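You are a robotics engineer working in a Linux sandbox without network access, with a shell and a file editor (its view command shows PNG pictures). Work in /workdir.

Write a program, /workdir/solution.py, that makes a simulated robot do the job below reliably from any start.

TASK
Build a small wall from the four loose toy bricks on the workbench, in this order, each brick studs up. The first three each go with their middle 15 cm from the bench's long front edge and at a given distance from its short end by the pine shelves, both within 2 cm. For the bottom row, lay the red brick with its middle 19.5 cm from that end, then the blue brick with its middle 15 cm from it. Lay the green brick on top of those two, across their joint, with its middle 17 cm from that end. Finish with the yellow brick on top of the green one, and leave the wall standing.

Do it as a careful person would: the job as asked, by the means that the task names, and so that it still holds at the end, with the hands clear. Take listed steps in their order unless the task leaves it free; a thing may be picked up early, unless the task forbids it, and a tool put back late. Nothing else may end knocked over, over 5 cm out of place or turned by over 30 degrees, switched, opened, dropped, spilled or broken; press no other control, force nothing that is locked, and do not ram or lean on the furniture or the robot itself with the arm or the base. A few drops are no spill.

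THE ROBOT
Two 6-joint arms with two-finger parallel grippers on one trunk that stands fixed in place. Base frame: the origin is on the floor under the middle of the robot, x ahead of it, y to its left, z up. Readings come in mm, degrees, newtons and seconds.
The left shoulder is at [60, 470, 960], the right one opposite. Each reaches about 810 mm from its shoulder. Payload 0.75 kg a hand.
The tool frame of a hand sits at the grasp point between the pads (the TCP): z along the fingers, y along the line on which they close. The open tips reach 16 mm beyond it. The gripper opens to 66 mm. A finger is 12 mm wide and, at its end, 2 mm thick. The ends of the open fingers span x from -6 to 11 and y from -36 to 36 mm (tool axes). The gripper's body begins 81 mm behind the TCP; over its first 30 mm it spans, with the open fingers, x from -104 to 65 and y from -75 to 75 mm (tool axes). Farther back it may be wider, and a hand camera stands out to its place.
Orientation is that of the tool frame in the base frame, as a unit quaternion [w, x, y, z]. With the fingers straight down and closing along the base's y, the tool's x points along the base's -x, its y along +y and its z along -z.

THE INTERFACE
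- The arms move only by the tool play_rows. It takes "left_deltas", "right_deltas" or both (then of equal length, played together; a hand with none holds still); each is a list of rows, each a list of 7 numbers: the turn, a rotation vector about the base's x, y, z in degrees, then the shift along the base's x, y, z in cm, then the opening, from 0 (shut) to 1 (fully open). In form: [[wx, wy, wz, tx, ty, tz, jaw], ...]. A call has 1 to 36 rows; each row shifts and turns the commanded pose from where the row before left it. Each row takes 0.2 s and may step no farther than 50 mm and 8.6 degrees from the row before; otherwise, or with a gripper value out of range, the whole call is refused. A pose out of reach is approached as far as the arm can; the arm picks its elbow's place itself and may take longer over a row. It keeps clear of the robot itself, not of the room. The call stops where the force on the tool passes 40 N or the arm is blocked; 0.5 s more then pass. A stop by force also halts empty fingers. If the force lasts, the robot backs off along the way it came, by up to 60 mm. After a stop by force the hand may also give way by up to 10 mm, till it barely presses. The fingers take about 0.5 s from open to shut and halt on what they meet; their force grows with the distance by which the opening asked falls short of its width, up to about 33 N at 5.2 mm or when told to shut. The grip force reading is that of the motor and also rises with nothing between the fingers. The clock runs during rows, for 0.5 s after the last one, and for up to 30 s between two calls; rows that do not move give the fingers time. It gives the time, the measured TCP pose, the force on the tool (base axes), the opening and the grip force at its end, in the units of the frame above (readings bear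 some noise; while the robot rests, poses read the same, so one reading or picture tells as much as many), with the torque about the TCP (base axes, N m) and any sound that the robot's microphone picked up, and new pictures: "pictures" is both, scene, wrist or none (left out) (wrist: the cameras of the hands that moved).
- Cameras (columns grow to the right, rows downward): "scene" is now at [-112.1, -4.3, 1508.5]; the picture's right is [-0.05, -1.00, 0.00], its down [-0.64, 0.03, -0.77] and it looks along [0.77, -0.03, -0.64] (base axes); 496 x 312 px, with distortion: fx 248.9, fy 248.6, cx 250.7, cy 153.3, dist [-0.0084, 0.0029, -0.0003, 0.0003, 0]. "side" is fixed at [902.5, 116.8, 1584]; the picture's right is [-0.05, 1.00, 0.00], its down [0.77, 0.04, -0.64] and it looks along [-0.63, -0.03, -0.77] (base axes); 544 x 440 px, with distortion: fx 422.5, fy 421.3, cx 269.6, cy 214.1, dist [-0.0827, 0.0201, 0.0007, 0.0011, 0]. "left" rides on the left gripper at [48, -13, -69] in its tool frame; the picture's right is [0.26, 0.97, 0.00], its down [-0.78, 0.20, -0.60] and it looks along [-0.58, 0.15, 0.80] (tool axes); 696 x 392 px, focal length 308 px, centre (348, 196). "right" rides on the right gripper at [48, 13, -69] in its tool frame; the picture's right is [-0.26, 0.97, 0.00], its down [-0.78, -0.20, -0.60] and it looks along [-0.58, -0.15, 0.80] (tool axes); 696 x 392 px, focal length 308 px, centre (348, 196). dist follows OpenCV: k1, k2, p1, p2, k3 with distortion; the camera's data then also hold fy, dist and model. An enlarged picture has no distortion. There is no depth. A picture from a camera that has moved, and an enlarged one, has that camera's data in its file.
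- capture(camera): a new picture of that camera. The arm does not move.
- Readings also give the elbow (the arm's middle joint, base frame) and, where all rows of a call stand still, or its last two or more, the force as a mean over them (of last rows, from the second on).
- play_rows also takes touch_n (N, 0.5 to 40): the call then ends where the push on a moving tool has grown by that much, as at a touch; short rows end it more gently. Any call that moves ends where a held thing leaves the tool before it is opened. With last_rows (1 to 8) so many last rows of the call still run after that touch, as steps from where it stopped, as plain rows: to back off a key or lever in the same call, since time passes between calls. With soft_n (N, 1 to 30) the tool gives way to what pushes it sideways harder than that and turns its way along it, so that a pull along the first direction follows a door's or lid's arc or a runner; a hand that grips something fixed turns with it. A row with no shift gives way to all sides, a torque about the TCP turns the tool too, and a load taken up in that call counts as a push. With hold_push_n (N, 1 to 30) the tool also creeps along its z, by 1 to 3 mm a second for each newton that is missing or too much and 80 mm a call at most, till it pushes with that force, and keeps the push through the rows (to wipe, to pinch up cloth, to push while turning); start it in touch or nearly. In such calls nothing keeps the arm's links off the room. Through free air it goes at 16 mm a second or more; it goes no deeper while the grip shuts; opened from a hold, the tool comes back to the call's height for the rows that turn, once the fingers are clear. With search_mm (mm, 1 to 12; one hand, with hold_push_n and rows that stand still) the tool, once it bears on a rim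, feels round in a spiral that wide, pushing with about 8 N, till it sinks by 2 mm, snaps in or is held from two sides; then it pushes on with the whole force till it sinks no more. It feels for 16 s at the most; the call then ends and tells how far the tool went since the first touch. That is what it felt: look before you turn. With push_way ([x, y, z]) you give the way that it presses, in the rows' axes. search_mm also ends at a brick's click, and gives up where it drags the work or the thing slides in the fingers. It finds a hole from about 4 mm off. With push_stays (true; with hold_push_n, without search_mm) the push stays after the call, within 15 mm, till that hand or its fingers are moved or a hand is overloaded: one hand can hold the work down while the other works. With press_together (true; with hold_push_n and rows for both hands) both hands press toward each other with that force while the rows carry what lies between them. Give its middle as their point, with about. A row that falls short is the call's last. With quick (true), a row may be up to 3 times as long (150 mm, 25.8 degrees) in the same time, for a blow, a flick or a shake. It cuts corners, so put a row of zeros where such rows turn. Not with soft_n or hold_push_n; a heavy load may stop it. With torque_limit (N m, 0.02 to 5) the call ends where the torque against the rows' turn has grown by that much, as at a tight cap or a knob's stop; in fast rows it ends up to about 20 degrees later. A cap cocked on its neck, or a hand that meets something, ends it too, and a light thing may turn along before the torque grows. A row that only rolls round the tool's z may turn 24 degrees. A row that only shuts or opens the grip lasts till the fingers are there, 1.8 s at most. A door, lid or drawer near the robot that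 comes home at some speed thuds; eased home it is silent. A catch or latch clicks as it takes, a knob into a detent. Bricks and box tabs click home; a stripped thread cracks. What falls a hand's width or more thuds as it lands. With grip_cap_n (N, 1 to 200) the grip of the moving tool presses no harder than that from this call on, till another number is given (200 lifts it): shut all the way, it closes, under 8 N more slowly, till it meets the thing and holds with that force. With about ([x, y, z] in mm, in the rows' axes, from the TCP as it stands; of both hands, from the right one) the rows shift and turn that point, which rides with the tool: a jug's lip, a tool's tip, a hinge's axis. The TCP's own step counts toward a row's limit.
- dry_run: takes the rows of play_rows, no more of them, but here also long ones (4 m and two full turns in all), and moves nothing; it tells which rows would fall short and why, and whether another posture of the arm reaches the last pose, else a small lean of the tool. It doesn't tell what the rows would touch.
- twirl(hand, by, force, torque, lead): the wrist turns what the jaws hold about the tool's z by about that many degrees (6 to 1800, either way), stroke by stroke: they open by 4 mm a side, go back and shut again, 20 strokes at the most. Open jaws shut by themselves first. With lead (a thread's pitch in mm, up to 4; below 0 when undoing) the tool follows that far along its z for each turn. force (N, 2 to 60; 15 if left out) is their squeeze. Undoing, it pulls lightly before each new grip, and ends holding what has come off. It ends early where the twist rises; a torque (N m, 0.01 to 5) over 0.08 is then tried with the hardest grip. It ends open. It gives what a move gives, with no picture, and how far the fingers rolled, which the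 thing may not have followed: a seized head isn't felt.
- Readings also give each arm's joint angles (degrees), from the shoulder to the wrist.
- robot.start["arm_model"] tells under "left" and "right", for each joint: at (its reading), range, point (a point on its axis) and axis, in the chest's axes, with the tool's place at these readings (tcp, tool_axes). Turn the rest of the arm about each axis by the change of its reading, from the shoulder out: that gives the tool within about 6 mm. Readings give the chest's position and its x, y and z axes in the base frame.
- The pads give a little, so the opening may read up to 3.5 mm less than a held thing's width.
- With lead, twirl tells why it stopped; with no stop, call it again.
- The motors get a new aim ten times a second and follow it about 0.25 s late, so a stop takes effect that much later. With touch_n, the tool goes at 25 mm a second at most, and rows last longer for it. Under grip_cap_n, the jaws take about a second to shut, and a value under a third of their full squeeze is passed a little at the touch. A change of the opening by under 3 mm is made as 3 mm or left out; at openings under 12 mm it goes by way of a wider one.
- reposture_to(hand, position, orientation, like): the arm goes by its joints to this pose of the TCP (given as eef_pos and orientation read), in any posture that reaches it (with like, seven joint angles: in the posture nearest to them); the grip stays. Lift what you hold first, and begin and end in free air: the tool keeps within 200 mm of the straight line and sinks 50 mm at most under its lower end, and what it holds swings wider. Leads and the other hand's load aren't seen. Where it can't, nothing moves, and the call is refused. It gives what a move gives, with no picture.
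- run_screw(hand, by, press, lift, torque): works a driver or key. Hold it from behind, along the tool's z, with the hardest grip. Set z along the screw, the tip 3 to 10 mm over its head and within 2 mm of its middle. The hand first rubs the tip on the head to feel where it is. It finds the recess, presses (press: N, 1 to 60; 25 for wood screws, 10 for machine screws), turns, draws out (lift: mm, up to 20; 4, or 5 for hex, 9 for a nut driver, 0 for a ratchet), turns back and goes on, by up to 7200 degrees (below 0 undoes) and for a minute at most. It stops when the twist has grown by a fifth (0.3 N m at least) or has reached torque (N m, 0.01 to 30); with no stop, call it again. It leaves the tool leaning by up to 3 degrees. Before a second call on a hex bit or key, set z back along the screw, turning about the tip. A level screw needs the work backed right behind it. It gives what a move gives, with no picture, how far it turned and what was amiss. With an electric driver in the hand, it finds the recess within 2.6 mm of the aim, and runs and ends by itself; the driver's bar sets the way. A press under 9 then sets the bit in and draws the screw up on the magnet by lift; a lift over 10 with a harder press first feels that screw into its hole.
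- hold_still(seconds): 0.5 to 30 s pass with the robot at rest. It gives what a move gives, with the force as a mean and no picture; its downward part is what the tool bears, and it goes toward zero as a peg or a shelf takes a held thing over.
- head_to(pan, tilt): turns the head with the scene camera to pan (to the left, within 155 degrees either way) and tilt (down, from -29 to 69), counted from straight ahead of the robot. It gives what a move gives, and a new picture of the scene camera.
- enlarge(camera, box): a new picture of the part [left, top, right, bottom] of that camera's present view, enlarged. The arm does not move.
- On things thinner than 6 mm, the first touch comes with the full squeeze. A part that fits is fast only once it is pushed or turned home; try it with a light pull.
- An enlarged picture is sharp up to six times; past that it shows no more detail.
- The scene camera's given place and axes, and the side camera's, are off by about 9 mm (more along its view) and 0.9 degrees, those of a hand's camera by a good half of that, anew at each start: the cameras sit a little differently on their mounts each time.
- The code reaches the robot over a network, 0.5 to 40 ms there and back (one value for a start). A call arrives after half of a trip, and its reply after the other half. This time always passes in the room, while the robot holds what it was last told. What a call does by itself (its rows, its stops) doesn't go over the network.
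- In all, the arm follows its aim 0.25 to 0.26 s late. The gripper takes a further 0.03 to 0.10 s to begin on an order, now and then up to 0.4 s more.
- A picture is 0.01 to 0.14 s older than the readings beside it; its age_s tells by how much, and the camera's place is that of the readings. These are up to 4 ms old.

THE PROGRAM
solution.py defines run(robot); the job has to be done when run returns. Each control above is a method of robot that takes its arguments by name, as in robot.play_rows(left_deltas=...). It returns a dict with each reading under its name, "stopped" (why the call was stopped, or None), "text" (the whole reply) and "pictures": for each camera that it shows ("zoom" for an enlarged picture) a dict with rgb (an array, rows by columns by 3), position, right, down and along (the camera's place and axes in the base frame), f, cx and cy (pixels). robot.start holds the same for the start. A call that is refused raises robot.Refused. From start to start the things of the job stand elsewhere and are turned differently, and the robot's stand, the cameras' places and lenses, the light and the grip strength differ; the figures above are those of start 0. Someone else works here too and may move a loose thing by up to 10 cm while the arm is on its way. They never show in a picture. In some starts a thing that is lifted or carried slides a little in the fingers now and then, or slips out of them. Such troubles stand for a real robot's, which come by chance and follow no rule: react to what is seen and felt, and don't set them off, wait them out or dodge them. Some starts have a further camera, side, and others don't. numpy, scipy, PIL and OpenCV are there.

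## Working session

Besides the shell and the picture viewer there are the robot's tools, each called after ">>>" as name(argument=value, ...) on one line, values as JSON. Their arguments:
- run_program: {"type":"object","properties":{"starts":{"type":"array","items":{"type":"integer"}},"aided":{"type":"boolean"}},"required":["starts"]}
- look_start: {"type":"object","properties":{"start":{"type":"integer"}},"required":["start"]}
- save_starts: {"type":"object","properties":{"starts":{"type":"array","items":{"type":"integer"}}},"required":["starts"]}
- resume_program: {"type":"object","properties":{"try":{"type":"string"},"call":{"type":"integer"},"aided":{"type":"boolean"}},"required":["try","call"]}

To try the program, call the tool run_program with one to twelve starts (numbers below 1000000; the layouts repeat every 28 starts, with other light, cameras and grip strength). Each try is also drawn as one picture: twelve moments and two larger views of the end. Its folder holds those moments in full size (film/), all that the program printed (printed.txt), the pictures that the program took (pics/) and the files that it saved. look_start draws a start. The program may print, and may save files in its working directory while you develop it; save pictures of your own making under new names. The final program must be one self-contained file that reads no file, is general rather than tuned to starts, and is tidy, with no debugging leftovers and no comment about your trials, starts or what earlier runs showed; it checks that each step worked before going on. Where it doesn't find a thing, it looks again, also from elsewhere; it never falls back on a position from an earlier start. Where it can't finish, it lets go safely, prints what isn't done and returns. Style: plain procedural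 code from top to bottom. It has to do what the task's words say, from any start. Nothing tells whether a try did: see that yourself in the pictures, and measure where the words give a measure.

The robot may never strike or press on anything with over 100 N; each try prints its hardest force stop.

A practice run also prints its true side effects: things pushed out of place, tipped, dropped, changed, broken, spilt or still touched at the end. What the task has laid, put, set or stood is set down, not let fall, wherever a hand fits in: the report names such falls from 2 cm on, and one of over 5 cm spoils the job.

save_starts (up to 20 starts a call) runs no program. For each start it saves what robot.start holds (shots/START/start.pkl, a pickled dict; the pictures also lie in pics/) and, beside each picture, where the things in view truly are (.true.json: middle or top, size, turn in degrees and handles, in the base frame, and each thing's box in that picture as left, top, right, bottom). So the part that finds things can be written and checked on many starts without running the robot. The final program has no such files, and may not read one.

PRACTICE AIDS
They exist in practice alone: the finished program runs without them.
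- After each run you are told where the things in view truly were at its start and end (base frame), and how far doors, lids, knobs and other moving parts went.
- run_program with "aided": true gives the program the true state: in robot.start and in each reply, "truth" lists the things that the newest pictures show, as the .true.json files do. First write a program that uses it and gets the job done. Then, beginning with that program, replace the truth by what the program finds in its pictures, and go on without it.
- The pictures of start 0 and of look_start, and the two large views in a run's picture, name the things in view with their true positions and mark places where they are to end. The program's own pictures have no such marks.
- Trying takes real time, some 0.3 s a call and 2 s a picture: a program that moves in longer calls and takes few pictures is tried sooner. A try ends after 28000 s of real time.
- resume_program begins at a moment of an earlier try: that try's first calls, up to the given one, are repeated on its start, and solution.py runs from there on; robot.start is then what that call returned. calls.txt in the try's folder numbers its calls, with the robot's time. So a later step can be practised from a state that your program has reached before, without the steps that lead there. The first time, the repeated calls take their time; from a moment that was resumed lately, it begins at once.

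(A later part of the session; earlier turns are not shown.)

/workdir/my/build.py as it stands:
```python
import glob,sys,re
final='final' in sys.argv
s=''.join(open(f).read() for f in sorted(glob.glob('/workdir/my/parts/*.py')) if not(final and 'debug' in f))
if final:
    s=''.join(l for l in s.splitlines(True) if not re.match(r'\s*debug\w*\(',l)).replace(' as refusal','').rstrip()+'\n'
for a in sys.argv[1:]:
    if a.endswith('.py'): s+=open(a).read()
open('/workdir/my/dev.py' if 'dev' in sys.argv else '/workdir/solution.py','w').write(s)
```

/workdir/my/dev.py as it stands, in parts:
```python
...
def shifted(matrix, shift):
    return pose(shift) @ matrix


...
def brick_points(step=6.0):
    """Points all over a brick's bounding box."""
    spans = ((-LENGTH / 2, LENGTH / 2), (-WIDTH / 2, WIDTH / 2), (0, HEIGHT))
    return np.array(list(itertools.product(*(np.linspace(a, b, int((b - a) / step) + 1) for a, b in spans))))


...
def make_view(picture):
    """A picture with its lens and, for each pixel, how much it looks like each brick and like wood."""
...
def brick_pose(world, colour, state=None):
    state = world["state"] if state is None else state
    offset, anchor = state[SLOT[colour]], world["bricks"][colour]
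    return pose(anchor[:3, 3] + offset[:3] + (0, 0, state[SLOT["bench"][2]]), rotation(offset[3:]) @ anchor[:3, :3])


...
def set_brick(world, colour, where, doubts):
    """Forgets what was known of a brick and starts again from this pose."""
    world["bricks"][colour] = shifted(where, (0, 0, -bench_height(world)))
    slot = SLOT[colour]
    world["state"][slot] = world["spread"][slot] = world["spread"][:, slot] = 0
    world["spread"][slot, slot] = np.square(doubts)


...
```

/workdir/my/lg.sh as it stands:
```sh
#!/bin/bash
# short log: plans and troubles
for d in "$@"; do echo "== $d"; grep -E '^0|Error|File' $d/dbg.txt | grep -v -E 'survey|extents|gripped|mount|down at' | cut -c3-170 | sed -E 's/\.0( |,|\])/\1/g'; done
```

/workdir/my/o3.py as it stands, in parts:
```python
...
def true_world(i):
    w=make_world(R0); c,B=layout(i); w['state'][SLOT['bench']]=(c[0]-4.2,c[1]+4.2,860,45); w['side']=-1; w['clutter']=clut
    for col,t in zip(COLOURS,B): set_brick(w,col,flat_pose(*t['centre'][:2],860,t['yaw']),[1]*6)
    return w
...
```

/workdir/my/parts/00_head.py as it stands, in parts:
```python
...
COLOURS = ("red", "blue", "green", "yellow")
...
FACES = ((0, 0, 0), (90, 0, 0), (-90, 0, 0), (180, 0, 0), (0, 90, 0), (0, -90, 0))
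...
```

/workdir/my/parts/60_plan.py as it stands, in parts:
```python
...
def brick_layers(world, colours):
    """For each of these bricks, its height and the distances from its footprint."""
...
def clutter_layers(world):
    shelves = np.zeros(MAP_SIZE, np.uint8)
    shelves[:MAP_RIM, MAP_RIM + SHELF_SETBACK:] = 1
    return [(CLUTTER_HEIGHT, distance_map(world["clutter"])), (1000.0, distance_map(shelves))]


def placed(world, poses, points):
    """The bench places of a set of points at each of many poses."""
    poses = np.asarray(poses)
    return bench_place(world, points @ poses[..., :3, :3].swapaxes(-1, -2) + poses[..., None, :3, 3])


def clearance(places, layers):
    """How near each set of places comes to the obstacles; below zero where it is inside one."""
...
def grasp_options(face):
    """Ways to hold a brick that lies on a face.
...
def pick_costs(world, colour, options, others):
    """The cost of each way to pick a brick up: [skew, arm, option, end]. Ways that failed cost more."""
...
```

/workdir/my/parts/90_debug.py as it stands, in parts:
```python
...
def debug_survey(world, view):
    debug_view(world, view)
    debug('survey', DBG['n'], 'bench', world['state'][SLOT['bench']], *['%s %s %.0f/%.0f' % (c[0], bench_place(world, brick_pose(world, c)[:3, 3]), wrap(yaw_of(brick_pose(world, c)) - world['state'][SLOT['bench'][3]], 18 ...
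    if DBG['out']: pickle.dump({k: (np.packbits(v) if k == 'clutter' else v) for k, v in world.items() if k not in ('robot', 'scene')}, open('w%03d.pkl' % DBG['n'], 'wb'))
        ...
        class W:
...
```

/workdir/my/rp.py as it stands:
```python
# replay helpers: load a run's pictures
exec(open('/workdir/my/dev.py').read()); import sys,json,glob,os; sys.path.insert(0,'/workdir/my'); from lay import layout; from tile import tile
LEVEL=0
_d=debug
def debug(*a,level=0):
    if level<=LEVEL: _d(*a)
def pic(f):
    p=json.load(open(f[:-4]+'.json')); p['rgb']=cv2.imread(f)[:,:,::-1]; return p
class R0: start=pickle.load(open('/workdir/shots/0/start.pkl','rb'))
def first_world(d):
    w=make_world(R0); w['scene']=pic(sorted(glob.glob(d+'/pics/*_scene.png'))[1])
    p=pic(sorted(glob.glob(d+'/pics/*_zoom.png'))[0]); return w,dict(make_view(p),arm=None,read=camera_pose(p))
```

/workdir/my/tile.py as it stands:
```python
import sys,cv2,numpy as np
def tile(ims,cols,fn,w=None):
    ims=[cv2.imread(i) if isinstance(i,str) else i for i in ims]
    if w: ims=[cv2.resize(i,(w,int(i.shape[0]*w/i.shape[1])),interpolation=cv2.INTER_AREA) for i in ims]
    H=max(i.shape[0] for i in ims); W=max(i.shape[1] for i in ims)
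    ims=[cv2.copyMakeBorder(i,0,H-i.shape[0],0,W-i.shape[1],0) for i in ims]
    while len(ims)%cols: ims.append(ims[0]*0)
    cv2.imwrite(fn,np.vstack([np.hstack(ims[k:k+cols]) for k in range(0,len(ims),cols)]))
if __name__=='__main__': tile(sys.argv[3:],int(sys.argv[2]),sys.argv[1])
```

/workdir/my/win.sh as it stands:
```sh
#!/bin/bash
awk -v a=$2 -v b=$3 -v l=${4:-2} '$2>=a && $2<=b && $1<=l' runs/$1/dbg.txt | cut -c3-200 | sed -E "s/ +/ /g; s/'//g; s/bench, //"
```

View /workdir/my/t1.png

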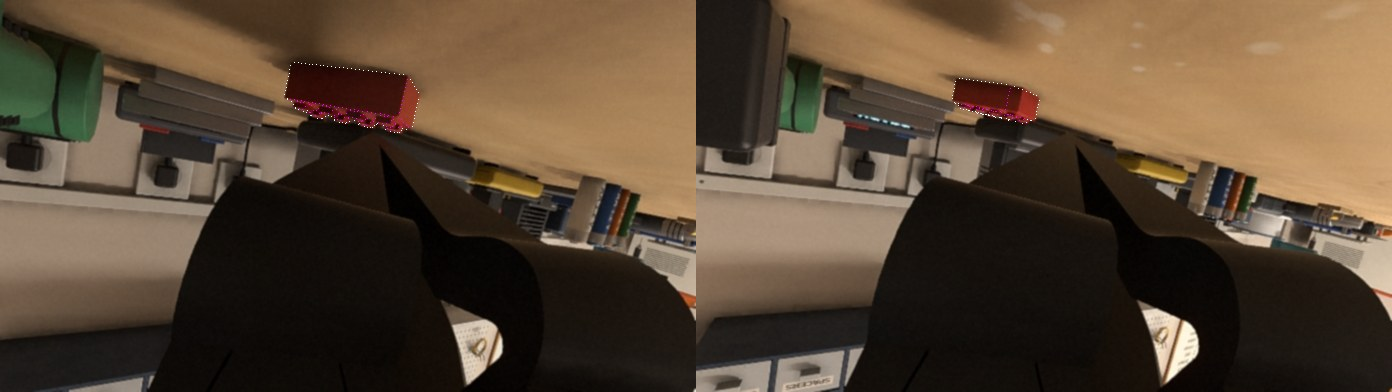

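```bash
cd /workdir && cat my/o3.py; nproc; cat my/lay.py | head -30
```

```text
# planner over all layouts with true brick poses and one measured clutter map
exec(open('my/rp.py').read())
W=pickle.load(open(sorted(glob.glob('runs/008_start1/w*.pkl'))[0],'rb')); clut=np.unpackbits(W['clutter']).reshape(MAP_SIZE)
def true_world(i):
    w=make_world(R0); c,B=layout(i); w['state'][SLOT['bench']]=(c[0]-4.2,c[1]+4.2,860,45); w['side']=-1; w['clutter']=clut
    for col,t in zip(COLOURS,B): set_brick(w,col,flat_pose(*t['centre'][:2],860,t['yaw']),[1]*6)
    return w
def solve_world(w):
    laid=[]; s=''; T=0
    for k in range(14):
        laid=laid_bricks(w,laid)
        if len(laid)==4: break
        t=time.time(); p=next_move(w,laid); T=max(T,time.time()-t)
        if p is None: s+=' NONE'; break
        s+=' %s%s%s%d%s%s(%.0f)'%(p['colour'][0].upper() if p['spot'] is None else p['colour'][0],'<' if p['arm']['hand']=='left' else '>','l' if p['size']>30 else 'w',round(180-lean_of(brick_pose(w,p['colour'])@p['grasp'])),'s'*bool(norm(apply(p['grasp'],TIP)[:2])>1),'k'*int(round((p['room']-13)*.3)),p['cost'])
        wh=wall_pose(w,p['colour'],laid) if p['spot'] is None else laid_flat(p['spot'],860)
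        set_brick(w,p['colour'],wh,[1]*6)
    return s+' %.0fs'%T
def one(i): return '%2d'%i+solve_world(true_world(i))
if __name__=='__main__':
    from multiprocessing import Pool
    for r in Pool().map(one,range(28)): print(r)
2
import pickle,json,glob,numpy as np
def layout(i):
    i%=28
    th={}
    for f in sorted(glob.glob(f'/workdir/shots/{i}/pics/*.true.json'),reverse=True):
        for t in json.load(open(f))['things']:
            if 'centre' in t: th.setdefault((t['name'],tuple(t['centre'])),t)
    B=[t for t in th.values() if t['name']=='building block']
    bat=[t for t in th.values() if t['name'].startswith('batten')][0]
    d=np.round((np.array(bat['centre'][:2])-[548,-131])/35.355)*35.355
    return np.array([268.7,56.6])+d,B
if __name__=='__main__':
  for i in range(28):
    c,B=layout(i); U=np.array([1,1])/2**.5;V=np.array([1,-1])/2**.5
    g=c+172*U+150*V
    s='%2d g L%d R%d |'%(i,np.hypot(*(g-[60,470])),np.hypot(*(g-[60,-470])))
    for t in B:
        p=np.array(t['centre'][:2]); l=p-[60,470]; r=p-[60,-470]
        s+=' u%3d v%3d y%3d L%d R%d |'%((p-c)@U,(p-c)@V,(t['yaw']-45+90)%180-90,np.hypot(*l),np.hypot(*r))
    print(s)
```

```bash
cd /workdir && python3 my/build.py dev && sed -i "s/'k'\*int(round((p\['room'\]-13)\*.3))/'k'*int(round((p['opening']-p['size']-13)*.3))/" my/o3.py && cat > my/o4.py <<'E'
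# how often is a moved brick not grippable
exec(open('my/o3.py').read().split("if __name__")[0])
def moved(i,seed,col='red'):
    rng=np.random.default_rng(1000*seed+i); w=true_world(i); wh=brick_pose(w,col); others=[c for c in COLOURS if c!=col]
    L=brick_layers(w,others)+clutter_layers(w)
    while True:
        a=rng.uniform(0,2*np.pi); d=rng.uniform(50,100); n=shifted(wh,(d*np.cos(a),d*np.sin(a),0)); pl=placed(w,n,brick_points())
        if clearance(pl,L)>5 and pl[:,:2].min()>10: break
    set_brick(w,col,n,[1]*6); return w
def one(a):
    w=moved(*a); c=pick_costs(w,'red',grasp_options(FACES[0]),[]).min(); p=brick_pose(w,'red')
    return a,c,min(norm((p[:3,3]-arm['shoulder'])[:2]) for arm in w['arms']),float(clearance(placed(w,p,brick_points()),clutter_layers(w)))
if __name__=='__main__':
    from multiprocessing import Pool
    R=Pool().map(one,[(i,s) for i in range(28) for s in range(12)])
    bad=[r for r in R if not np.isfinite(r[1])]; print(len(R),len(bad)); print(sorted((round(r[2]),round(r[3]),r[0]) for r in bad))
    print('costly',sorted((round(r[1]),round(r[2]),round(r[3])) for r in R if 10<r[1]<1e9))
    pickle.dump([r[0] for r in bad],open('my/badmoves.pkl','wb'))
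E
time python3 my/o4.py
```

```text
336 7
[(768, 13, (20, 7)), (769, 101, (14, 4)), (782, 75, (14, 2)), (783, 16, (6, 6)), (787, 87, (14, 6)), (788, 25, (22, 4)), (821, 20, (22, 10))]
costly [(10, 744, 84), (10, 753, 71), (11, 754, 106), (12, 765, 89), (12, 773, 46), (13, 776, 17), (13, 777, 17), (13, 778, 26), (13, 779, 13)]
real	1m50.382s
user	3m11.567s
sys	0m5.427s
```

```bash
cd /workdir && python3 my/build.py
```

```text
(no output)
```

>>> run_program(starts=[42,45,46,48,51,54])

```text
start 42: the program ran to its end; ended at 1139 s after 389 calls; force stops 0; side effects: none; picture: runs/017_start42/film.png
truly, at the start (base frame, mm): building block middle [686.0, 165.0, 867.0], turned -66.0 degrees; building block middle [402.0, 88.0, 867.0], turned -151.0 degrees; building block middle [640.0, 241.0, 867.0], turned -12.0 degrees; building block middle [449.0, 136.0, 867.0], turned -134.0 degrees; wood screw middle [619.0, -131.0, 898.0], slid to 0.0 (shut 0.0, open 15.0); batten with a screw middle [619.0, -131.0, 877.0], turned -135.0 degrees; orange-banded battery pack middle [659.0, -23.0, 885.0], turned -135.0 degrees
truly, at the end (base frame, mm): building block middle [686.0, 165.0, 867.0], turned -66.0 degrees; bare front strip of the workbench top [1167.0, 714.0, 860.0], turned -135.0 degrees; building block middle [402.0, 88.0, 867.0], turned -151.0 degrees; building block middle [640.0, 241.0, 867.0], turned -12.0 degrees; building block middle [449.0, 136.0, 867.0], turned -134.0 degrees; wood screw middle [619.0, -131.0, 898.0], slid to 0.0 (shut 0.0, open 15.0); batten with a screw middle [619.0, -131.0, 877.0], turned -135.0 degrees
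truly, parts that move: wood screw slides from 0 (shut) to 15 (open) mm: 0 at the start, 0 to 0 on the way, 0 at the end; cordless driver trigger slides from 0 (shut) to 8 (open) mm: -0 at the start, -0 to -0 on the way, -0 at the end; battery charger drain key slides from 0 (shut) to 3 (open) mm: -0 at the start, -0 to -0 on the way, -0 at the end; bench drawer marked drivers slides from 0 (shut) to 464 (open) mm: 0 at the start, 0 to 0 on the way, 0 at the end; battery tester test key slides from 0 (shut) to 3 (open) mm: -0 at the start, -0 to -0 on the way, -0 at the end
Not done: the red brick could not be laid. Not in the wall: red, blue, green, yellow.

start 45: the program ran to its end; ended at 446 s after 277 calls; force stops 0; side effects: none; picture: runs/017_start45/film.png
truly, at the start (base frame, mm): building block middle [606.0, 202.0, 867.0], turned 173.0 degrees; bare front strip of the workbench top [1131.0, 679.0, 860.0], turned -135.0 degrees; building block middle [561.0, -21.0, 867.0], turned 90.0 degrees; building block middle [509.0, 165.0, 867.0], turned 57.0 degrees; building block middle [486.0, 81.0, 867.0], turned -61.0 degrees; wood screw middle [583.0, -166.0, 898.0], slid to 0.0 (shut 0.0, open 15.0); batten with a screw middle [583.0, -166.0, 877.0], turned -135.0 degrees; orange-banded battery pack middle [624.0, -58.0, 885.0], turned -135.0 degrees; cordless driver chuck middle [659.0, -211.0, 885.0], turned to 0.0 degrees (shut 0.0, open 360.0); cordless driver trigger middle [675.0, -135.0, 885.0], slid to -0.0 (shut 0.0, open 8.0); cordless driver middle [674.0, -129.0, 885.0], turned -135.0 degrees; white-banded battery pack middle [725.0, -286.0, 880.0], turned -135.0 degrees
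truly, at the end (base frame, mm): building block middle [546.0, 55.0, 867.0], turned -135.0 degrees; bare front strip of the workbench top [1131.0, 679.0, 860.0], turned -135.0 degrees; building block middle [516.0, 24.0, 867.0], turned 44.0 degrees; building block middle [533.0, 38.0, 881.0], turned 44.0 degrees; building block middle [535.0, 38.0, 895.0], turned -136.0 degrees; wood screw middle [583.0, -166.0, 898.0], slid to 0.0 (shut 0.0, open 15.0); batten with a screw middle [583.0, -166.0, 877.0], turned -135.0 degrees
truly, parts that move: wood screw slides from 0 (shut) to 15 (open) mm: 0 at the start, 0 to 0 on the way, 0 at the end; cordless driver chuck turns from 0 (shut) to 360 (open) degrees: 0 at the start, 0 to 0 on the way, 0 at the end; cordless driver trigger slides from 0 (shut) to 8 (open) mm: -0 at the start, -0 to -0 on the way, -0 at the end; battery charger drain key slides from 0 (shut) to 3 (open) mm: -0 at the start, -0 to -0 on the way, -0 at the end; bench drawer marked drivers slides from 0 (shut) to 464 (open) mm: 0 at the start, 0 to 0 on the way, 0 at the end; battery tester test key slides from 0 (shut) to 3 (open) mm: -0 at the start, -0 to -0 on the way, -0 at the end
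red: row 1, 19.5 cm from the end, 15.3 cm from the front
blue: row 1, 15.2 cm from the end, 15.4 cm from the front
green: row 2, 17.4 cm from the end, 15.6 cm from the front
yellow: row 3, 17.5 cm from the end, 15.7 cm from the front

start 46: the program ran to its end; ended at 356 s after 228 calls; force stops 0; side effects: none; picture: runs/017_start46/film.png
truly, at the start (base frame, mm): building block middle [494.0, 182.0, 867.0], turned -116.0 degrees; building block middle [574.0, -1.0, 867.0], turned 41.0 degrees; building block middle [623.0, 271.0, 867.0], turned -22.0 degrees; building block middle [457.0, 7.0, 867.0], turned -139.0 degrees; wood screw middle [619.0, -131.0, 898.0], slid to 0.0 (shut 0.0, open 15.0); batten with a screw middle [619.0, -131.0, 877.0], turned -135.0 degrees; orange-banded battery pack middle [659.0, -23.0, 885.0], turned -135.0 degrees; cordless driver trigger middle [711.0, -100.0, 885.0], slid to -0.0 (shut 0.0, open 8.0); cordless driver chuck middle [695.0, -175.0, 885.0], turned to 0.0 degrees (shut 0.0, open 360.0); cordless driver middle [709.0, -94.0, 885.0], turned -135.0 degrees
truly, at the end (base frame, mm): building block middle [581.0, 89.0, 867.0], turned -135.0 degrees; bare front strip of the workbench top [1167.0, 714.0, 860.0], turned -135.0 degrees; building block middle [550.0, 58.0, 867.0], turned 45.0 degrees; building block middle [566.0, 72.0, 881.0], turned 45.0 degrees; building block middle [568.0, 71.0, 895.0], turned -135.0 degrees; wood screw middle [619.0, -131.0, 898.0], slid to 0.0 (shut 0.0, open 15.0); batten with a screw middle [619.0, -131.0, 877.0], turned -135.0 degrees
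truly, parts that move: wood screw slides from 0 (shut) to 15 (open) mm: 0 at the start, 0 to 0 on the way, 0 at the end; cordless driver trigger slides from 0 (shut) to 8 (open) mm: -0 at the start, -0 to -0 on the way, -0 at the end; cordless driver chuck turns from 0 (shut) to 360 (open) degrees: 0 at the start, 0 to 0 on the way, 0 at the end; bench drawer marked drivers slides from 0 (shut) to 464 (open) mm: 0 at the start, 0 to 0 on the way, 0 at the end; battery charger drain key slides from 0 (shut) to 3 (open) mm: -0 at the start, -0 to -0 on the way, -0 at the end; battery tester test key slides from 0 (shut) to 3 (open) mm: -0 at the start, -0 to -0 on the way, -0 at the end
red: row 1, 19.4 cm from the end, 15.3 cm from the front
blue: row 1, 15.0 cm from the end, 15.3 cm from the front
green: row 2, 17.2 cm from the end, 15.5 cm from the front
yellow: row 3, 17.2 cm from the end, 15.7 cm from the front

start 48: the program ran to its end; ended at 463 s after 216 calls; force stops 0; side effects: none; picture: runs/017_start48/film.png
truly, at the start (base frame, mm): building block middle [617.0, 21.0, 867.0], turned -79.0 degrees; building block middle [532.0, -50.0, 867.0], turned 112.0 degrees; building block middle [506.0, 133.0, 867.0], turned 56.0 degrees; building block middle [432.0, 11.0, 867.0], turned -119.0 degrees; wood screw middle [583.0, -166.0, 898.0], slid to 0.0 (shut 0.0, open 15.0); batten with a screw middle [583.0, -166.0, 877.0], turned -135.0 degrees; orange-banded battery pack middle [624.0, -58.0, 885.0], turned -135.0 degrees; cordless driver chuck middle [659.0, -211.0, 885.0], turned to 0.0 degrees (shut 0.0, open 360.0); cordless driver trigger middle [675.0, -135.0, 885.0], slid to -0.0 (shut 0.0, open 8.0); cordless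 driver middle [674.0, -129.0, 885.0], turned -135.0 degrees
truly, at the end (base frame, mm): building block middle [552.0, 214.0, 867.0], turned -83.0 degrees; bare front strip of the workbench top [1131.0, 679.0, 860.0], turned -135.0 degrees; building block middle [532.0, -50.0, 867.0], turned 112.0 degrees; building block middle [506.0, 133.0, 867.0], turned 56.0 degrees; building block middle [432.0, 11.0, 867.0], turned -119.0 degrees; wood screw middle [583.0, -166.0, 898.0], slid to 0.0 (shut 0.0, open 15.0); batten with a screw middle [583.0, -166.0, 877.0], turned -135.0 degrees; building block middle [545.0, -609.0, 1091.0], turned -139.0 degrees; building block middle [508.0, -648.0, 1091.0], turned -144.0 degrees
truly, parts that move: wood screw slides from 0 (shut) to 15 (open) mm: 0 at the start, 0 to 0 on the way, 0 at the end; cordless driver chuck turns from 0 (shut) to 360 (open) degrees: 0 at the start, 0 to 0 on the way, 0 at the end; cordless driver trigger slides from 0 (shut) to 8 (open) mm: -0 at the start, -0 to -0 on the way, -0 at the end; bench drawer marked drivers slides from 0 (shut) to 464 (open) mm: 0 at the start, 0 to 0 on the way, 0 at the end; battery charger drain key slides from 0 (shut) to 3 (open) mm: -0 at the start, -0 to -0 on the way, -0 at the end; battery tester test key slides from 0 (shut) to 3 (open) mm: -0 at the start, -0 to -0 on the way, -0 at the end
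Not done: the red brick could not be laid. Not in the wall: red, blue, green, yellow.

start 51: the program ran to its end; ended at 307 s after 190 calls; force stops 0; side effects: none; picture: runs/017_start51/film.png
truly, at the start (base frame, mm): building block middle [566.0, 116.0, 867.0], turned -40.0 degrees; building block middle [567.0, -41.0, 867.0], turned -43.0 degrees; building block middle [594.0, 171.0, 867.0], turned 46.0 degrees; building block middle [402.0, 69.0, 867.0], turned -163.0 degrees; wood screw middle [583.0, -166.0, 898.0], slid to 0.0 (shut 0.0, open 15.0); batten with a screw middle [583.0, -166.0, 877.0], turned -135.0 degrees; orange-banded battery pack middle [624.0, -58.0, 885.0], turned -135.0 degrees; cordless driver trigger middle [675.0, -135.0, 885.0], slid to -0.0 (shut 0.0, open 8.0); cordless driver chuck middle [659.0, -211.0, 885.0], turned to 0.0 degrees (shut 0.0, open 360.0); cordless driver middle [674.0, -129.0, 885.0], turned -135.0 degrees
truly, at the end (base frame, mm): building block middle [546.0, 54.0, 867.0], turned 45.0 degrees; bare front strip of the workbench top [1131.0, 679.0, 860.0], turned -135.0 degrees; building block middle [517.0, 22.0, 867.0], turned 43.0 degrees; building block middle [533.0, 37.0, 881.0], turned 45.0 degrees; building block middle [534.0, 34.0, 895.0], turned -135.0 degrees; wood screw middle [583.0, -166.0, 898.0], slid to 0.0 (shut 0.0, open 15.0); batten with a screw middle [583.0, -166.0, 877.0], turned -135.0 degrees; cordless driver chuck middle [659.0, -211.0, 885.0], turned to 0.0 degrees (shut 0.0, open 360.0)
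truly, parts that move: wood screw slides from 0 (shut) to 15 (open) mm: 0 at the start, 0 to 0 on the way, 0 at the end; cordless driver trigger slides from 0 (shut) to 8 (open) mm: -0 at the start, -0 to -0 on the way, -0 at the end; cordless driver chuck turns from 0 (shut) to 360 (open) degrees: 0 at the start, 0 to 0 on the way, 0 at the end; bench drawer marked drivers slides from 0 (shut) to 464 (open) mm: 0 at the start, 0 to 0 on the way, 0 at the end; battery charger drain key slides from 0 (shut) to 3 (open) mm: -0 at the start, -0 to -0 on the way, -0 at the end; battery tester test key slides from 0 (shut) to 3 (open) mm: -0 at the start, -0 to -0 on the way, -0 at the end
red: row 1, 19.4 cm from the end, 15.4 cm from the front
blue: row 1, 15.1 cm from the end, 15.6 cm from the front
green: row 2, 17.3 cm from the end, 15.7 cm from the front
yellow: row 3, 17.2 cm from the end, 15.9 cm from the front

start 54: the program ran to its end; ended at 290 s after 185 calls; force stops 0; side effects: none; picture: runs/017_start54/film.png
truly, at the start (base frame, mm): building block middle [610.0, 42.0, 867.0], turned -142.0 degrees; building block middle [589.0, -25.0, 867.0], turned -121.0 degrees; building block middle [537.0, 181.0, 867.0], turned -39.0 degrees; building block middle [446.0, 129.0, 867.0], turned -115.0 degrees; wood screw middle [583.0, -166.0, 898.0], slid to 0.0 (shut 0.0, open 15.0); batten with a screw middle [583.0, -166.0, 877.0], turned -135.0 degrees; orange-banded battery pack middle [624.0, -58.0, 885.0], turned -135.0 degrees; cordless driver trigger middle [675.0, -135.0, 885.0], slid to -0.0 (shut 0.0, open 8.0); cordless driver chuck middle [659.0, -211.0, 885.0], turned to 0.0 degrees (shut 0.0, open 360.0); cordless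 driver middle [674.0, -129.0, 885.0], turned -135.0 degrees
truly, at the end (base frame, mm): building block middle [548.0, 54.0, 867.0], turned -135.0 degrees; bare front strip of the workbench top [1131.0, 679.0, 860.0], turned -135.0 degrees; building block middle [517.0, 25.0, 867.0], turned -135.0 degrees; building block middle [534.0, 39.0, 881.0], turned -135.0 degrees; building block middle [536.0, 37.0, 895.0], turned -135.0 degrees; wood screw middle [583.0, -166.0, 898.0], slid to 0.0 (shut 0.0, open 15.0); batten with a screw middle [583.0, -166.0, 877.0], turned -135.0 degrees; cordless driver chuck middle [659.0, -211.0, 885.0], turned to 0.0 degrees (shut 0.0, open 360.0)
truly, parts that move: wood screw slides from 0 (shut) to 15 (open) mm: 0 at the start, 0 to 0 on the way, 0 at the end; cordless driver trigger slides from 0 (shut) to 8 (open) mm: -0 at the start, -0 to -0 on the way, -0 at the end; cordless driver chuck turns from 0 (shut) to 360 (open) degrees: 0 at the start, 0 to 0 on the way, 0 at the end; bench drawer marked drivers slides from 0 (shut) to 464 (open) mm: 0 at the start, 0 to 0 on the way, 0 at the end; battery charger drain key slides from 0 (shut) to 3 (open) mm: -0 at the start, -0 to -0 on the way, -0 at the end
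red: row 1, 19.7 cm from the end, 15.5 cm from the front
blue: row 1, 15.4 cm from the end, 15.4 cm from the front
green: row 2, 17.6 cm from the end, 15.6 cm from the front
yellow: row 3, 17.6 cm from the end, 15.9 cm from the front
```

```bash
cd /workdir; my/lg.sh runs/017_start42 | head -14; my/lg.sh runs/017_start48 | head -30; my/lg.sh runs/017_start{45,46,51,54}
```

```text
== runs/017_start42
  0 PLAN 0 red left size 40 tilt 40 slide 0 room 20 cost 8.8 wall
 31.2 PLAN 0 red left size 40 tilt 40 slide 0 room 20 cost 8.6 wall
 57.5 PICK: seen False [-0.3 -1.8 -2.6 -0.  -0.  -0. ]
 57.5 MOVE FAILED None 60.1
 72 PLAN 0 red left size 20 tilt 45 slide 0 room 13 cost 8.5 ([260, 70, 0], -211, 0)
 90.1 REFOUND blue [-13.9 295.1   0. ] 0
 90.1 PICK: seen False [-0.6  0.1 -0.1  0.  -0.  -0. ]
 90.1 MOVE FAILED None 33.0
 97.8 PLAN 0 red left size 40 tilt 40 slide 0 room 20 cost 8.6 wall
125.2 PICK: seen False [-0.2  0.2 -0.3 -0.  -0.  -0. ]
125.2 MOVE FAILED None 60.1
139.6 PLAN 0 red left size 40 tilt 40 slide 0 room 20 cost 8.6 wall
162.4 PICK: seen False [-0.1  0.1 -0.2 -0.  -0.  -0. ]
== runs/017_start48
  0 PLAN 0 red left size 20 tilt 50 slide 8 room 16 cost 12.6 ([410, 70, 0], 60, 0)
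 30.9 PLAN 0 red left size 20 tilt 50 slide 0 room 16 cost 10.7 ([410, 70, 0], 60, 0)
 56.1    grip change [ 2.1 -0.4  0.6 -1.2  0.2 15.4] width 19.1
 63.6    grip change [  2.   -0.5  -4.   -0.5 -13.5   0.7] width 19.1
 66.9    grip change [-1.2  0.5  4.4  0.6 13.6 -1.4] width 19.1
 69.8    grip change [  2.   -0.6  -4.   -0.7 -13.5   1.4] width 19.1
 72.9    grip change [-1.2  0.2  4.4  0.4 13.5 -0.6] width 19.1
 76.4    grip change [  2.2  -0.3  -4.   -0.2 -13.7   0.7] width 19.1
 79.4    grip change [-1.2  0.2  4.4  0.2 13.6 -0.6] width 19.1
 82.5    grip change [  2.3  -0.3  -3.9  -0.4 -13.6   0.6] width 18.7
 85.7    grip change [-1.   1.4  4.4  0.8 13.6 -3.9] width 18.7
 89    grip change [  1.9  -1.4  -4.   -0.9 -13.4   3.8] width 18.7
 92.4    grip change [-0.7  1.5  4.4  0.8 13.3 -4. ] width 18.7
 95.8    grip change [  2.5  -1.4  -4.   -0.6 -14.1   4. ] width 18.7
 99.2    grip change [-1.2  1.5  4.5  0.6 14.  -4.1] width 18.7
102.5    grip change [  6.2  -1.2  -6.6  -0.8 -25.4   3.6] width 18.7
102.5 LAY: no pose True
102.5 MOVE FAILED red 18.7
113.2 PLAN fetch red left tilt 20 [ 0. -0. 17.] [-51.7 -18.8   0. ] 1
133.2   press [-3.7  1.  -7.5  0.4  0.9 -0.1] [17.6 -6.7 14.8]
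139   pulled [-4.1 -1.3 -8.9  0.3  1.  -0.3] [21.  -8.3  2.9]
146.5 PLAN fetch red left tilt 20 [ 0. -0. 17.] [-42.1 -35.4   0. ] 2
165.8   press [-2.8  1.3 -7.   0.5  0.5 -0.1] [12.3 -4.1 14.2]
171.4   pulled [-3.7 -0.6 -8.1  0.3  1.1 -0.4] [21.8 -7.9  4. ]
173.3 REFOUND yellow [120.3  95.1  -0. ] 0
180.5 PLAN fetch red left tilt 20 [ 0. -0. 17.] [-42.1 -35.4   0. ] 3
191.3 REFOUND green [240.2  65.   -0. ] 0
209.5   press [-1.6  2.6 -7.6  0.7  0.6  0.1] [ 8.6 -4.2 15.3]
215.1   pulled [-3.9 -0.3 -8.5  0.4  1.2 -0.3] [19.  -8.1  3.8]
== runs/017_start45
  0 PLAN 0 red left size 40 tilt 30 slide 0 room 13 cost 2.1 wall
 26 PLAN 0 red left size 20 tilt 20 slide 0 room 13 cost 2.6 ([350, 70, 0], -211, 0)
 67.3 PLAN 0 red left size 40 tilt 25 slide 0 room 13 cost 0.1 wall
 74 REFOUND red [320.3  30.   -0. ] 0
 74 PICK: seen True [ 19.5 -47.4 -10.4   1.1  -0.    2.3]
 74 MOVE FAILED None 65.8
 85 PLAN 0 red left size 40 tilt 25 slide 0 room 13 cost 0.8 wall
139.6 PLAN 1 blue right size 40 tilt 40 slide 0 room 13 cost 5.5 ([80, 70, 0], -210, 0)
156.8 PLAN 1 blue right size 40 tilt 40 slide 0 room 13 cost 5.6 ([80, 70, 0], -210, 0)
189.5 LAY: not seen
189.5 MOVE FAILED blue 38.8
211.8 PLAN 1 blue left size 40 tilt 25 slide 0 room 13 cost 0.2 wall
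258   pushed [ 1.3 -1.   1.8 -0.2 -0.2 -0.1]
265.8 PLAN 1 blue right size 20 tilt 35 slide 0 room 13 cost 0.8 wall
310.7 PLAN 2 green left size 40 tilt 25 slide 0 room 13 cost 0.2 wall
349.8 PLAN 3 yellow left size 40 tilt 30 slide 0 room 13 cost 0.6 wall
384.1 MOVE FAILED None 52.8
390.1 PLAN 3 yellow left size 40 tilt 30 slide 0 room 13 cost 1.3 wall
445.7 cpu 72
== runs/017_start46
  0 PLAN 0 red left size 40 tilt 25 slide 0 room 13 cost 0.1 wall
 26 PLAN 0 red left size 40 tilt 25 slide 0 room 13 cost 0.3 wall
 65.3 PLAN 1 blue left size 40 tilt 40 slide 0 room 13 cost 2.2 wall
129   pushed [ 0.9 -1.   1.7 -0.2 -0.4 -0.2]
136.3 PLAN 1 blue right size 20 tilt 45 slide 0 room 13 cost 3 wall
153.8 PLAN 1 blue right size 20 tilt 45 slide 0 room 13 cost 3.1 wall
196.5 PLAN 2 green left size 20 tilt 20 slide 0 room 13 cost 2.8 ([290, 70, 0], -210, 0)
277.1 PLAN 2 green left size 40 tilt 30 slide 0 room 13 cost 0.3 wall
314.3 PLAN 3 yellow left size 40 tilt 30 slide 0 room 13 cost 0.3 wall
355.3 cpu 56
== runs/017_start51
  0 PLAN 0 red left size 20 tilt 20 slide 0 room 13 cost 3 ([230, 70, 0], -210, 0)
 27.3 PLAN 0 red left size 20 tilt 20 slide 0 room 13 cost 3.1 ([230, 70, 0], -210, 0)
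 69.3 PLAN 0 red left size 40 tilt 25 slide 0 room 13 cost 0.1 wall
111.9 PLAN 1 blue left size 20 tilt 45 slide 0 room 13 cost 5.8 ([410, 70, 0], 60, 0)
140.2 LAY: not seen
140.2 MOVE FAILED blue 18.9
167.6 PLAN 1 blue left size 40 tilt 30 slide 0 room 13 cost 0.5 wall
183.4    grip change [-2.8  1.2  0.8  0.   0.1 -0.2] width 38.9
216.2   pushed [ 1.5 -1.1  1.6 -0.2 -0.5  0.1]
223.7 PLAN 2 green left size 40 tilt 25 slide 0 room 13 cost 0.1 wall
265.4 PLAN 3 yellow left size 40 tilt 25 slide 0 room 13 cost 0.3 wall
306.4 cpu 54
== runs/017_start54
  0 PLAN 0 red left size 40 tilt 40 slide 0 room 13 cost 3.1 wall
 29 PLAN 0 red left size 40 tilt 35 slide 0 room 13 cost 2.3 wall
 71.8 PLAN 1 blue left size 40 tilt 40 slide 0 room 13 cost 5.2 wall
128.8   pushed [-1.   0.2  0.8 -0.2 -0.3 -0.1]
136.1 PLAN 1 blue right size 20 tilt 35 slide 0 room 13 cost 0.8 wall
152.4 PLAN 1 blue right size 20 tilt 35 slide 0 room 13 cost 0.8 wall
189.8 PLAN 2 green left size 40 tilt 25 slide 0 room 13 cost 0.5 wall
223.3    grip change [-0.   0.6 -2.1  2.2 -0.1  0.4] width 39.0
247.8 PLAN 3 yellow left size 40 tilt 25 slide 0 room 13 cost 0.3 wall
289.8 cpu 59
```

```bash
cd /workdir && my/win.sh 017_start42 31.3 57.6 2 | grep -v -E 'green|blue|yellow' | head -40; my/win.sh 017_start42 80 90.2 2 | grep -v -E 'green|yellow' | tail -22
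```

```text
 44.1 fit sight red (0.82, 66, 84)
 44.1 surprise [left, red] 0.8 [-2.8 3.2 0.3 -0.4 -0.1 0.1]
 44.1 view 12
 44.1 pick 20 [ 13.5 -10.2 -20.4 0.1 -0.4 -0.1]
 49.9 settle [ 2. -0.4 1.3 -0. -0.4 -0.2] [-24.9 15.9 -0.7]
 52.2 settle [ 0.1 0.5 1.7 -0. -0.2 -0.2] [-24.3 17.5 -0.7]
 52.2 fit sight red (0.88, 85, 85)
 52.2 surprise [left, red] 0.1 [-0.1 -0.2 -0.2 0. -0.1 0.2]
 52.2 view 13
 52.2 pick 20 [ 0.1 0.5 1.7 0. -0.2 -0.1]
 52.2 pick 0 [ 11.7 -5. -18.3 0. -0.2 -0.1]
 55.3 settle [ 1.8 0.6 0.2 -0. -0.1 -0. ] [-26.6 17.9 0.5]
 57.5 settle [ 0.6 1. 0.1 -0. 0.2 0.1] [-28.5 18.9 -0.5]
 57.5 fit sight red None
 57.5 fit recognise red None
 57.5 view 14
 57.5 PICK: seen False [-0.3 -1.8 -2.6 -0. -0. -0. ]
 57.5 MOVE FAILED None 60.1
 84.8 fit sight blue None
 84.8 fit sight red (0.74, 53, 57)
 84.8 surprise [left, red] 0.4 [ 0.6 -1.2 0.2 0.4 -0.1 -0. ]
 84.8 view 20
 84.8 pick 20 [ 12.3 -6.1 -24.7 -0.5 0.1 0.6]
 87.7 settle [-0.5 0.4 0.3 -0.4 0.3 0.1] [-31. 9.8 -0.3]
 87.7 fit sight blue None
 87.7 fit sight red (0.74, 59, 45)
 87.7 surprise [left, red] 0.3 [ 0.1 -0.2 0.4 0.1 -0.1 0.2]
 87.7 view 21
 87.7 pick 20 [-0.4 0.5 0.7 -0.4 0.4 0.2]
 87.7 pick 0 [ 8.6 -5.5 -19.3 -0.4 0.4 0.2]
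 90.1 settle [-0.1 -0.3 -0.5 -0.3 0.2 0.3] [-33.5 9.6 0.1]
 90.1 fit sight blue None
 90.1 fit sight red None
 90.1 fit recognise blue (0.94, 31, 19)
 90.1 surprise [left, blue] 10.1 [-12.2 -0.8 0.8 -1.1 -2.8 -0. ]
 90.1 REFOUND blue [-13.9 295.1 0. ] 0
 90.1 view 22
 90.1 PICK: seen False [-0.6 0.1 -0.1 0. -0. -0. ]
 90.1 MOVE FAILED None 33.0
```

```bash
cd /workdir && rm -f my/t1.png && python3 my/tile.py my/t1.png 2 runs/017_start42/v0{13,14,21,22}.jpg; cat my/rp.py
```

```text
# replay helpers: load a run's pictures
exec(open('/workdir/my/dev.py').read()); import sys,json,glob,os; sys.path.insert(0,'/workdir/my'); from lay import layout; from tile import tile
LEVEL=0
_d=debug
def debug(*a,level=0):
    if level<=LEVEL: _d(*a)
def pic(f):
    p=json.load(open(f[:-4]+'.json')); p['rgb']=cv2.imread(f)[:,:,::-1]; return p
class R0: start=pickle.load(open('/workdir/shots/0/start.pkl','rb'))
def first_world(d):
    w=make_world(R0); w['scene']=pic(sorted(glob.glob(d+'/pics/*_scene.png'))[1])
    p=pic(sorted(glob.glob(d+'/pics/*_zoom.png'))[0]); return w,dict(make_view(p),arm=None,read=camera_pose(p))
```

View /workdir/my/t1.png

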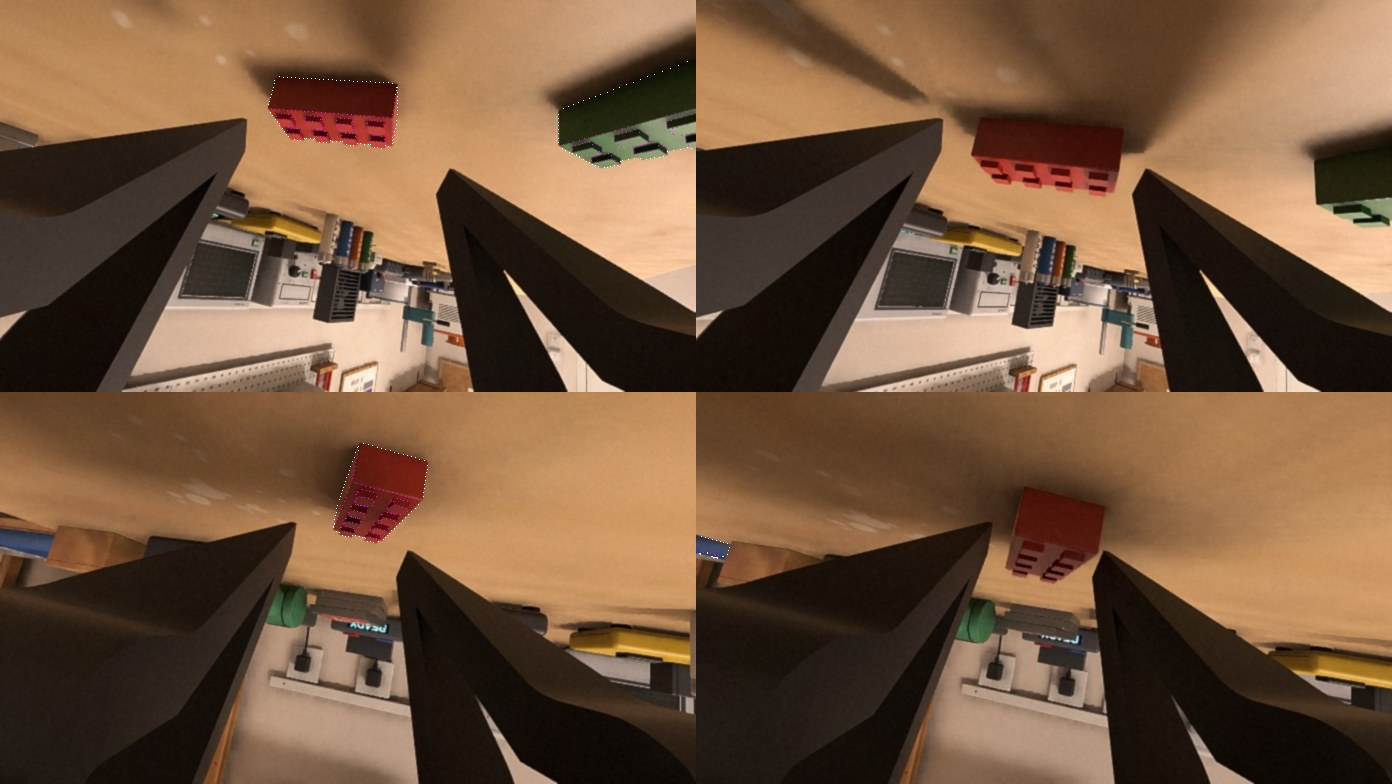

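```bash
cd /workdir && cat > my/c1.py <<'E'
exec(open('my/rp.py').read())
for f,pts in (('runs/017_start42/v014.jpg',dict(side=(350,140),top=(360,170),shadow=(350,105),shadow2=(440,130),wood=(250,200),wood2=(600,60))),('runs/017_start42/v022.jpg',dict(side=(365,122),top=(355,165),shadow=(370,85),shadow2=(430,125),wood=(550,130),wood2=(360,205)))):
    im=cv2.imread(f)[:,:,::-1]; v=make_view(dict(rgb=im,f=308,cx=348,cy=196)); hsv=cv2.cvtColor(v['rgb']/255,cv2.COLOR_RGB2HSV)
    h,s,val=cv2.split(hsv); woody=(h>20)&(h<45)&(s>.15)&(s<.68)&(val>.3)&(val<.98); print('wood',np.median(h[woody]))
    for k,(x,y) in pts.items():
        c=v['rgb'][y-2:y+3,x-2:x+3].mean((0,1)); print(k,c,(hsv[y-2:y+3,x-2:x+3].mean((0,1))*[1,100,100]),'like',v['like']['red'][y-2:y+3,x-2:x+3].mean().round(2),'logs',(100*np.log(c[[0,2]]/c[1])).round())
E
python3 my/c1.py; ls runs; ls runs/017_start42/pics | head -8; ls runs/017_start42/pics | wc -l
```

```text
wood 27.379292
side [66.3 19.4  9.4] [10.6 85.9 26. ] like 0.12 logs [123. -73.]
top [84.4 16.7 11.2] [ 4.6 87.4 33.1] like 0.88 logs [162. -40.]
shadow [95.5 65.7 42.4] [26.3 55.6 37.4] like 0.0 logs [ 37. -44.]
shadow2 [75.5 49.7 31.1] [25.2 58.8 29.6] like 0.0 logs [ 42. -47.]
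wood [207.9 156.7 106.3] [29.8 48.9 81.5] like 0.0 logs [ 28. -39.]
wood2 [203.4 157.8 120.6] [27.  40.7 79.8] like 0.0 logs [ 25. -27.]
wood 27.793537
side [75.9 19.  10. ] [ 8.2 86.9 29.8] like 0.51 logs [138. -65.]
top [94.1 54.1 45. ] [11.2 52.3 36.9] like 0.09 logs [ 55. -19.]
shadow [91.7 62.  38.5] [26.5 58.  36. ] like 0.0 logs [ 39. -48.]
shadow2 [110.2  76.3  49.4] [26.5 55.2 43.2] like 0.0 logs [ 37. -43.]
wood [168.2 124.5  83.2] [29.2 50.5 65.9] like 0.0 logs [ 30. -40.]
wood2 [193.9 143.8  94.9] [29.7 51.1 76. ] like 0.0 logs [ 30. -42.]
003_start0
004_start3
005_start2
006_start0
006_start1
006_start10
006_start5
006_start7
006_start8
007_start5
008_start0
008_start1
008_start10
008_start16
008_start22
008_start8
009_start1
010_start1
010_start10
010_start20
010_start22
011_start1
012_start1
013_start1
014_start20
015_start20
016_start20
017_start42
017_start45
017_start46
017_start48
017_start51
017_start54
000_left.json
000_left.png
000_right.json
000_right.png
000_scene.json
000_scene.png
000_side.json
000_side.png
506
```

```bash
cd /workdir && cat > my/c2.py <<'E'
exec(open('my/rp.py').read())
rows=[]
for d in sorted(glob.glob('runs/00[678]*')+glob.glob('runs/01[07]*')):
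  if d[5:] in ('006_start0','006_start1','006_start8','006_start10','008_start1','008_start10','008_start22'): continue
  for cam in ('left','right'):
    fs=sorted(glob.glob(f'{d}/pics/*_{cam}.png'))[5:]
    if len(fs)<6: continue
    H=np.zeros((100,40)); W=[]
    for f in fs[:40]:
        rgb=cv2.GaussianBlur(cv2.imread(f)[:,:,::-1].astype(np.float32),(0,0),.7); h,s,val=cv2.split(cv2.cvtColor(rgb/255,cv2.COLOR_RGB2HSV)); h=np.where(h>300,h-360,h)
        woody=(h>20)&(h<45)&(s>.15)&(s<.68)&(val>.3)&(val<.98); w=np.median(h[woody]); W.append(w)
        m=np.zeros(h.shape,bool); m[:190,200:500]=1; m&=(s*val>.05)&(s+.3*val>.35)
        H+=np.histogram2d((h-w)[m],s[m],(100,40),((-50,50),(0,1)))[0]
    im=cv2.applyColorMap((np.log1p(H.T/10)*28).clip(0,255).astype(np.uint8),cv2.COLORMAP_INFERNO)[:,5:85]; im=cv2.resize(im,None,fx=3.5,fy=3,interpolation=0)
    for x in (-20,-10,0,10): cv2.line(im,(int((45+x)*3.5),0),(int((45+x)*3.5),120),(90,160,90),1)
    cv2.putText(im,'%s %s %.0f'%(d[14:],cam[0],np.median(W)),(2,12),0,.45,(255,255,255)); rows.append(im)
while len(rows)%4: rows.append(0*rows[0])
cv2.imwrite('my/t1.png',np.vstack([np.hstack(rows[i:i+4]) for i in range(0,len(rows),4)]))
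E
rm -f my/t1.png; python3 my/c2.py
```

```text
(no output)
```

View /workdir/my/t1.png

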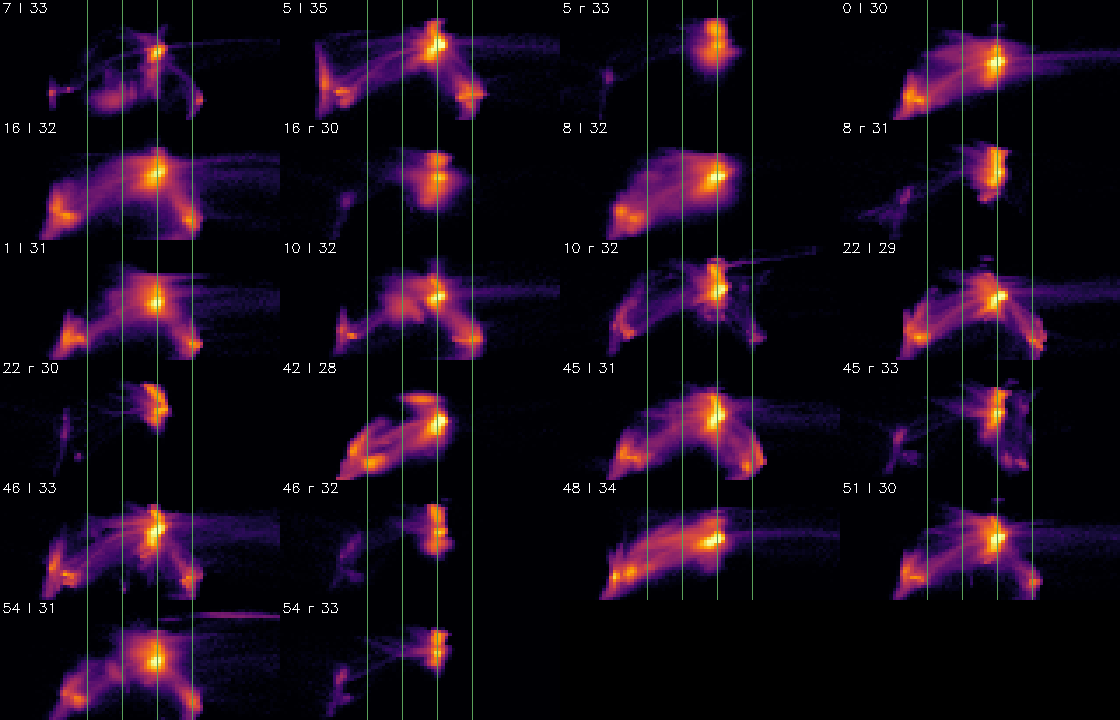

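```bash
cd /workdir && my/win.sh 017_start45 176 189.6 2 | grep -E 'held|view|grip|LAY'; my/win.sh 017_start51 130 140.3 2 | grep -E 'held|view|grip|LAY';  my/win.sh 017_start48 54 70 2 | grep -E 'held|view|grip|LAY';  my/win.sh 017_start48 102 114 2 | grep -v -E 'green|blue|yellow' | cut -c1-150
```

```text
178.7 view 50
180.6 gripped 38.8
182.1 fit held blue (0.97, 73, 94)
182.1 grip change [ 0. -0.2 0. 0.4 -0. -0. ] width 38.8
182.1 view 51
189.5 fit held blue None
189.5 view 52
189.5 LAY: not seen
131.6 fit held blue (0.92, 48, 54)
131.6 grip change [ 0.4 -0.3 0.3 -0. -0.2 0.2] width 18.9
131.6 view 39
140.2 fit held blue None
140.2 view 40
140.2 LAY: not seen
 54.5 gripped 19.1
 56.1 fit held red (0.7, 57, 34)
 56.1 grip change [ 2.1 -0.4 0.6 -1.2 0.2 15.4] width 19.1
 56.1 view 15
 63.6 fit held red (0.75, 60, 27)
 63.6 grip change [ 2. -0.5 -4. -0.5 -13.5 0.7] width 19.1
 63.6 view 16
 66.9 fit held red (0.76, 45, 33)
 66.9 grip change [-1.2 0.5 4.4 0.6 13.6 -1.4] width 19.1
 66.9 view 17
 69.8 fit held red (0.69, 79, 35)
 69.8 grip change [ 2. -0.6 -4. -0.7 -13.5 1.4] width 19.1
 69.8 view 18
102.5 fit held red (0.73, 71, 29)
102.5 grip change [ 6.2 -1.2 -6.6 -0.8 -25.4 3.6] width 18.7
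102.5 view 28
102.5 LAY: no pose True
102.5 MOVE FAILED red 18.7
107.0 fit sight red (0.61, 40, 29)
107.0 surprise [left, red] 83.4 [-16.6 0. 7.3 1.3 1.2 -9.6]
107.0 view 29
113.2 fit sight red (0.95, 40, 43)
113.2 view 30
113.2 surprise [head, red] 19.7 [-1.4 -8.2 4.6 -0.4 0. -8.1]
113.2 view 31
113.2 view 32
113.2 view 33
113.2 view 34
113.2 survey 34 bench [291.4 22.7 862.6 45.3] r [419.2 69.6 -13.9] 56/0 b [109.9 215.8 -0. ] 67/0 g [221.2 69.1 -0.1] 11/0 y [ 82.3 102.9 0.1] 16/0
113.2 PLAN fetch red left tilt 20 [ 0. -0. 17.] [-51.7 -18.8 0. ] 1
```

```bash
cd /workdir && cat > my/crop.py <<'E'
import sys,cv2,numpy as np,os
# crop.py cols scale x0 y0 x1 y1 files...
c=int(sys.argv[1]); s=float(sys.argv[2]); x0,y0,x1,y1=map(int,sys.argv[3:7]); ims=[]
for f in sys.argv[7:]:
    im=cv2.resize(cv2.imread(f)[y0:y1,x0:x1],None,fx=s,fy=s); cv2.putText(im,f[-16:-4],(2,12),0,.45,(255,255,255)); ims.append(im)
while len(ims)%c: ims.append(0*ims[0])
if os.path.exists('my/t1.png'): os.remove('my/t1.png')
cv2.imwrite('my/t1.png',np.vstack([np.hstack(ims[i:i+c]) for i in range(0,len(ims),c)]))
E
python3 my/crop.py 4 1.5 240 60 460 220 runs/017_start45/v05{1,2}.jpg runs/017_start51/v0{39,40}.jpg runs/017_start48/v0{14,15,16,17}.jpg
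```

```text
(no output)
```

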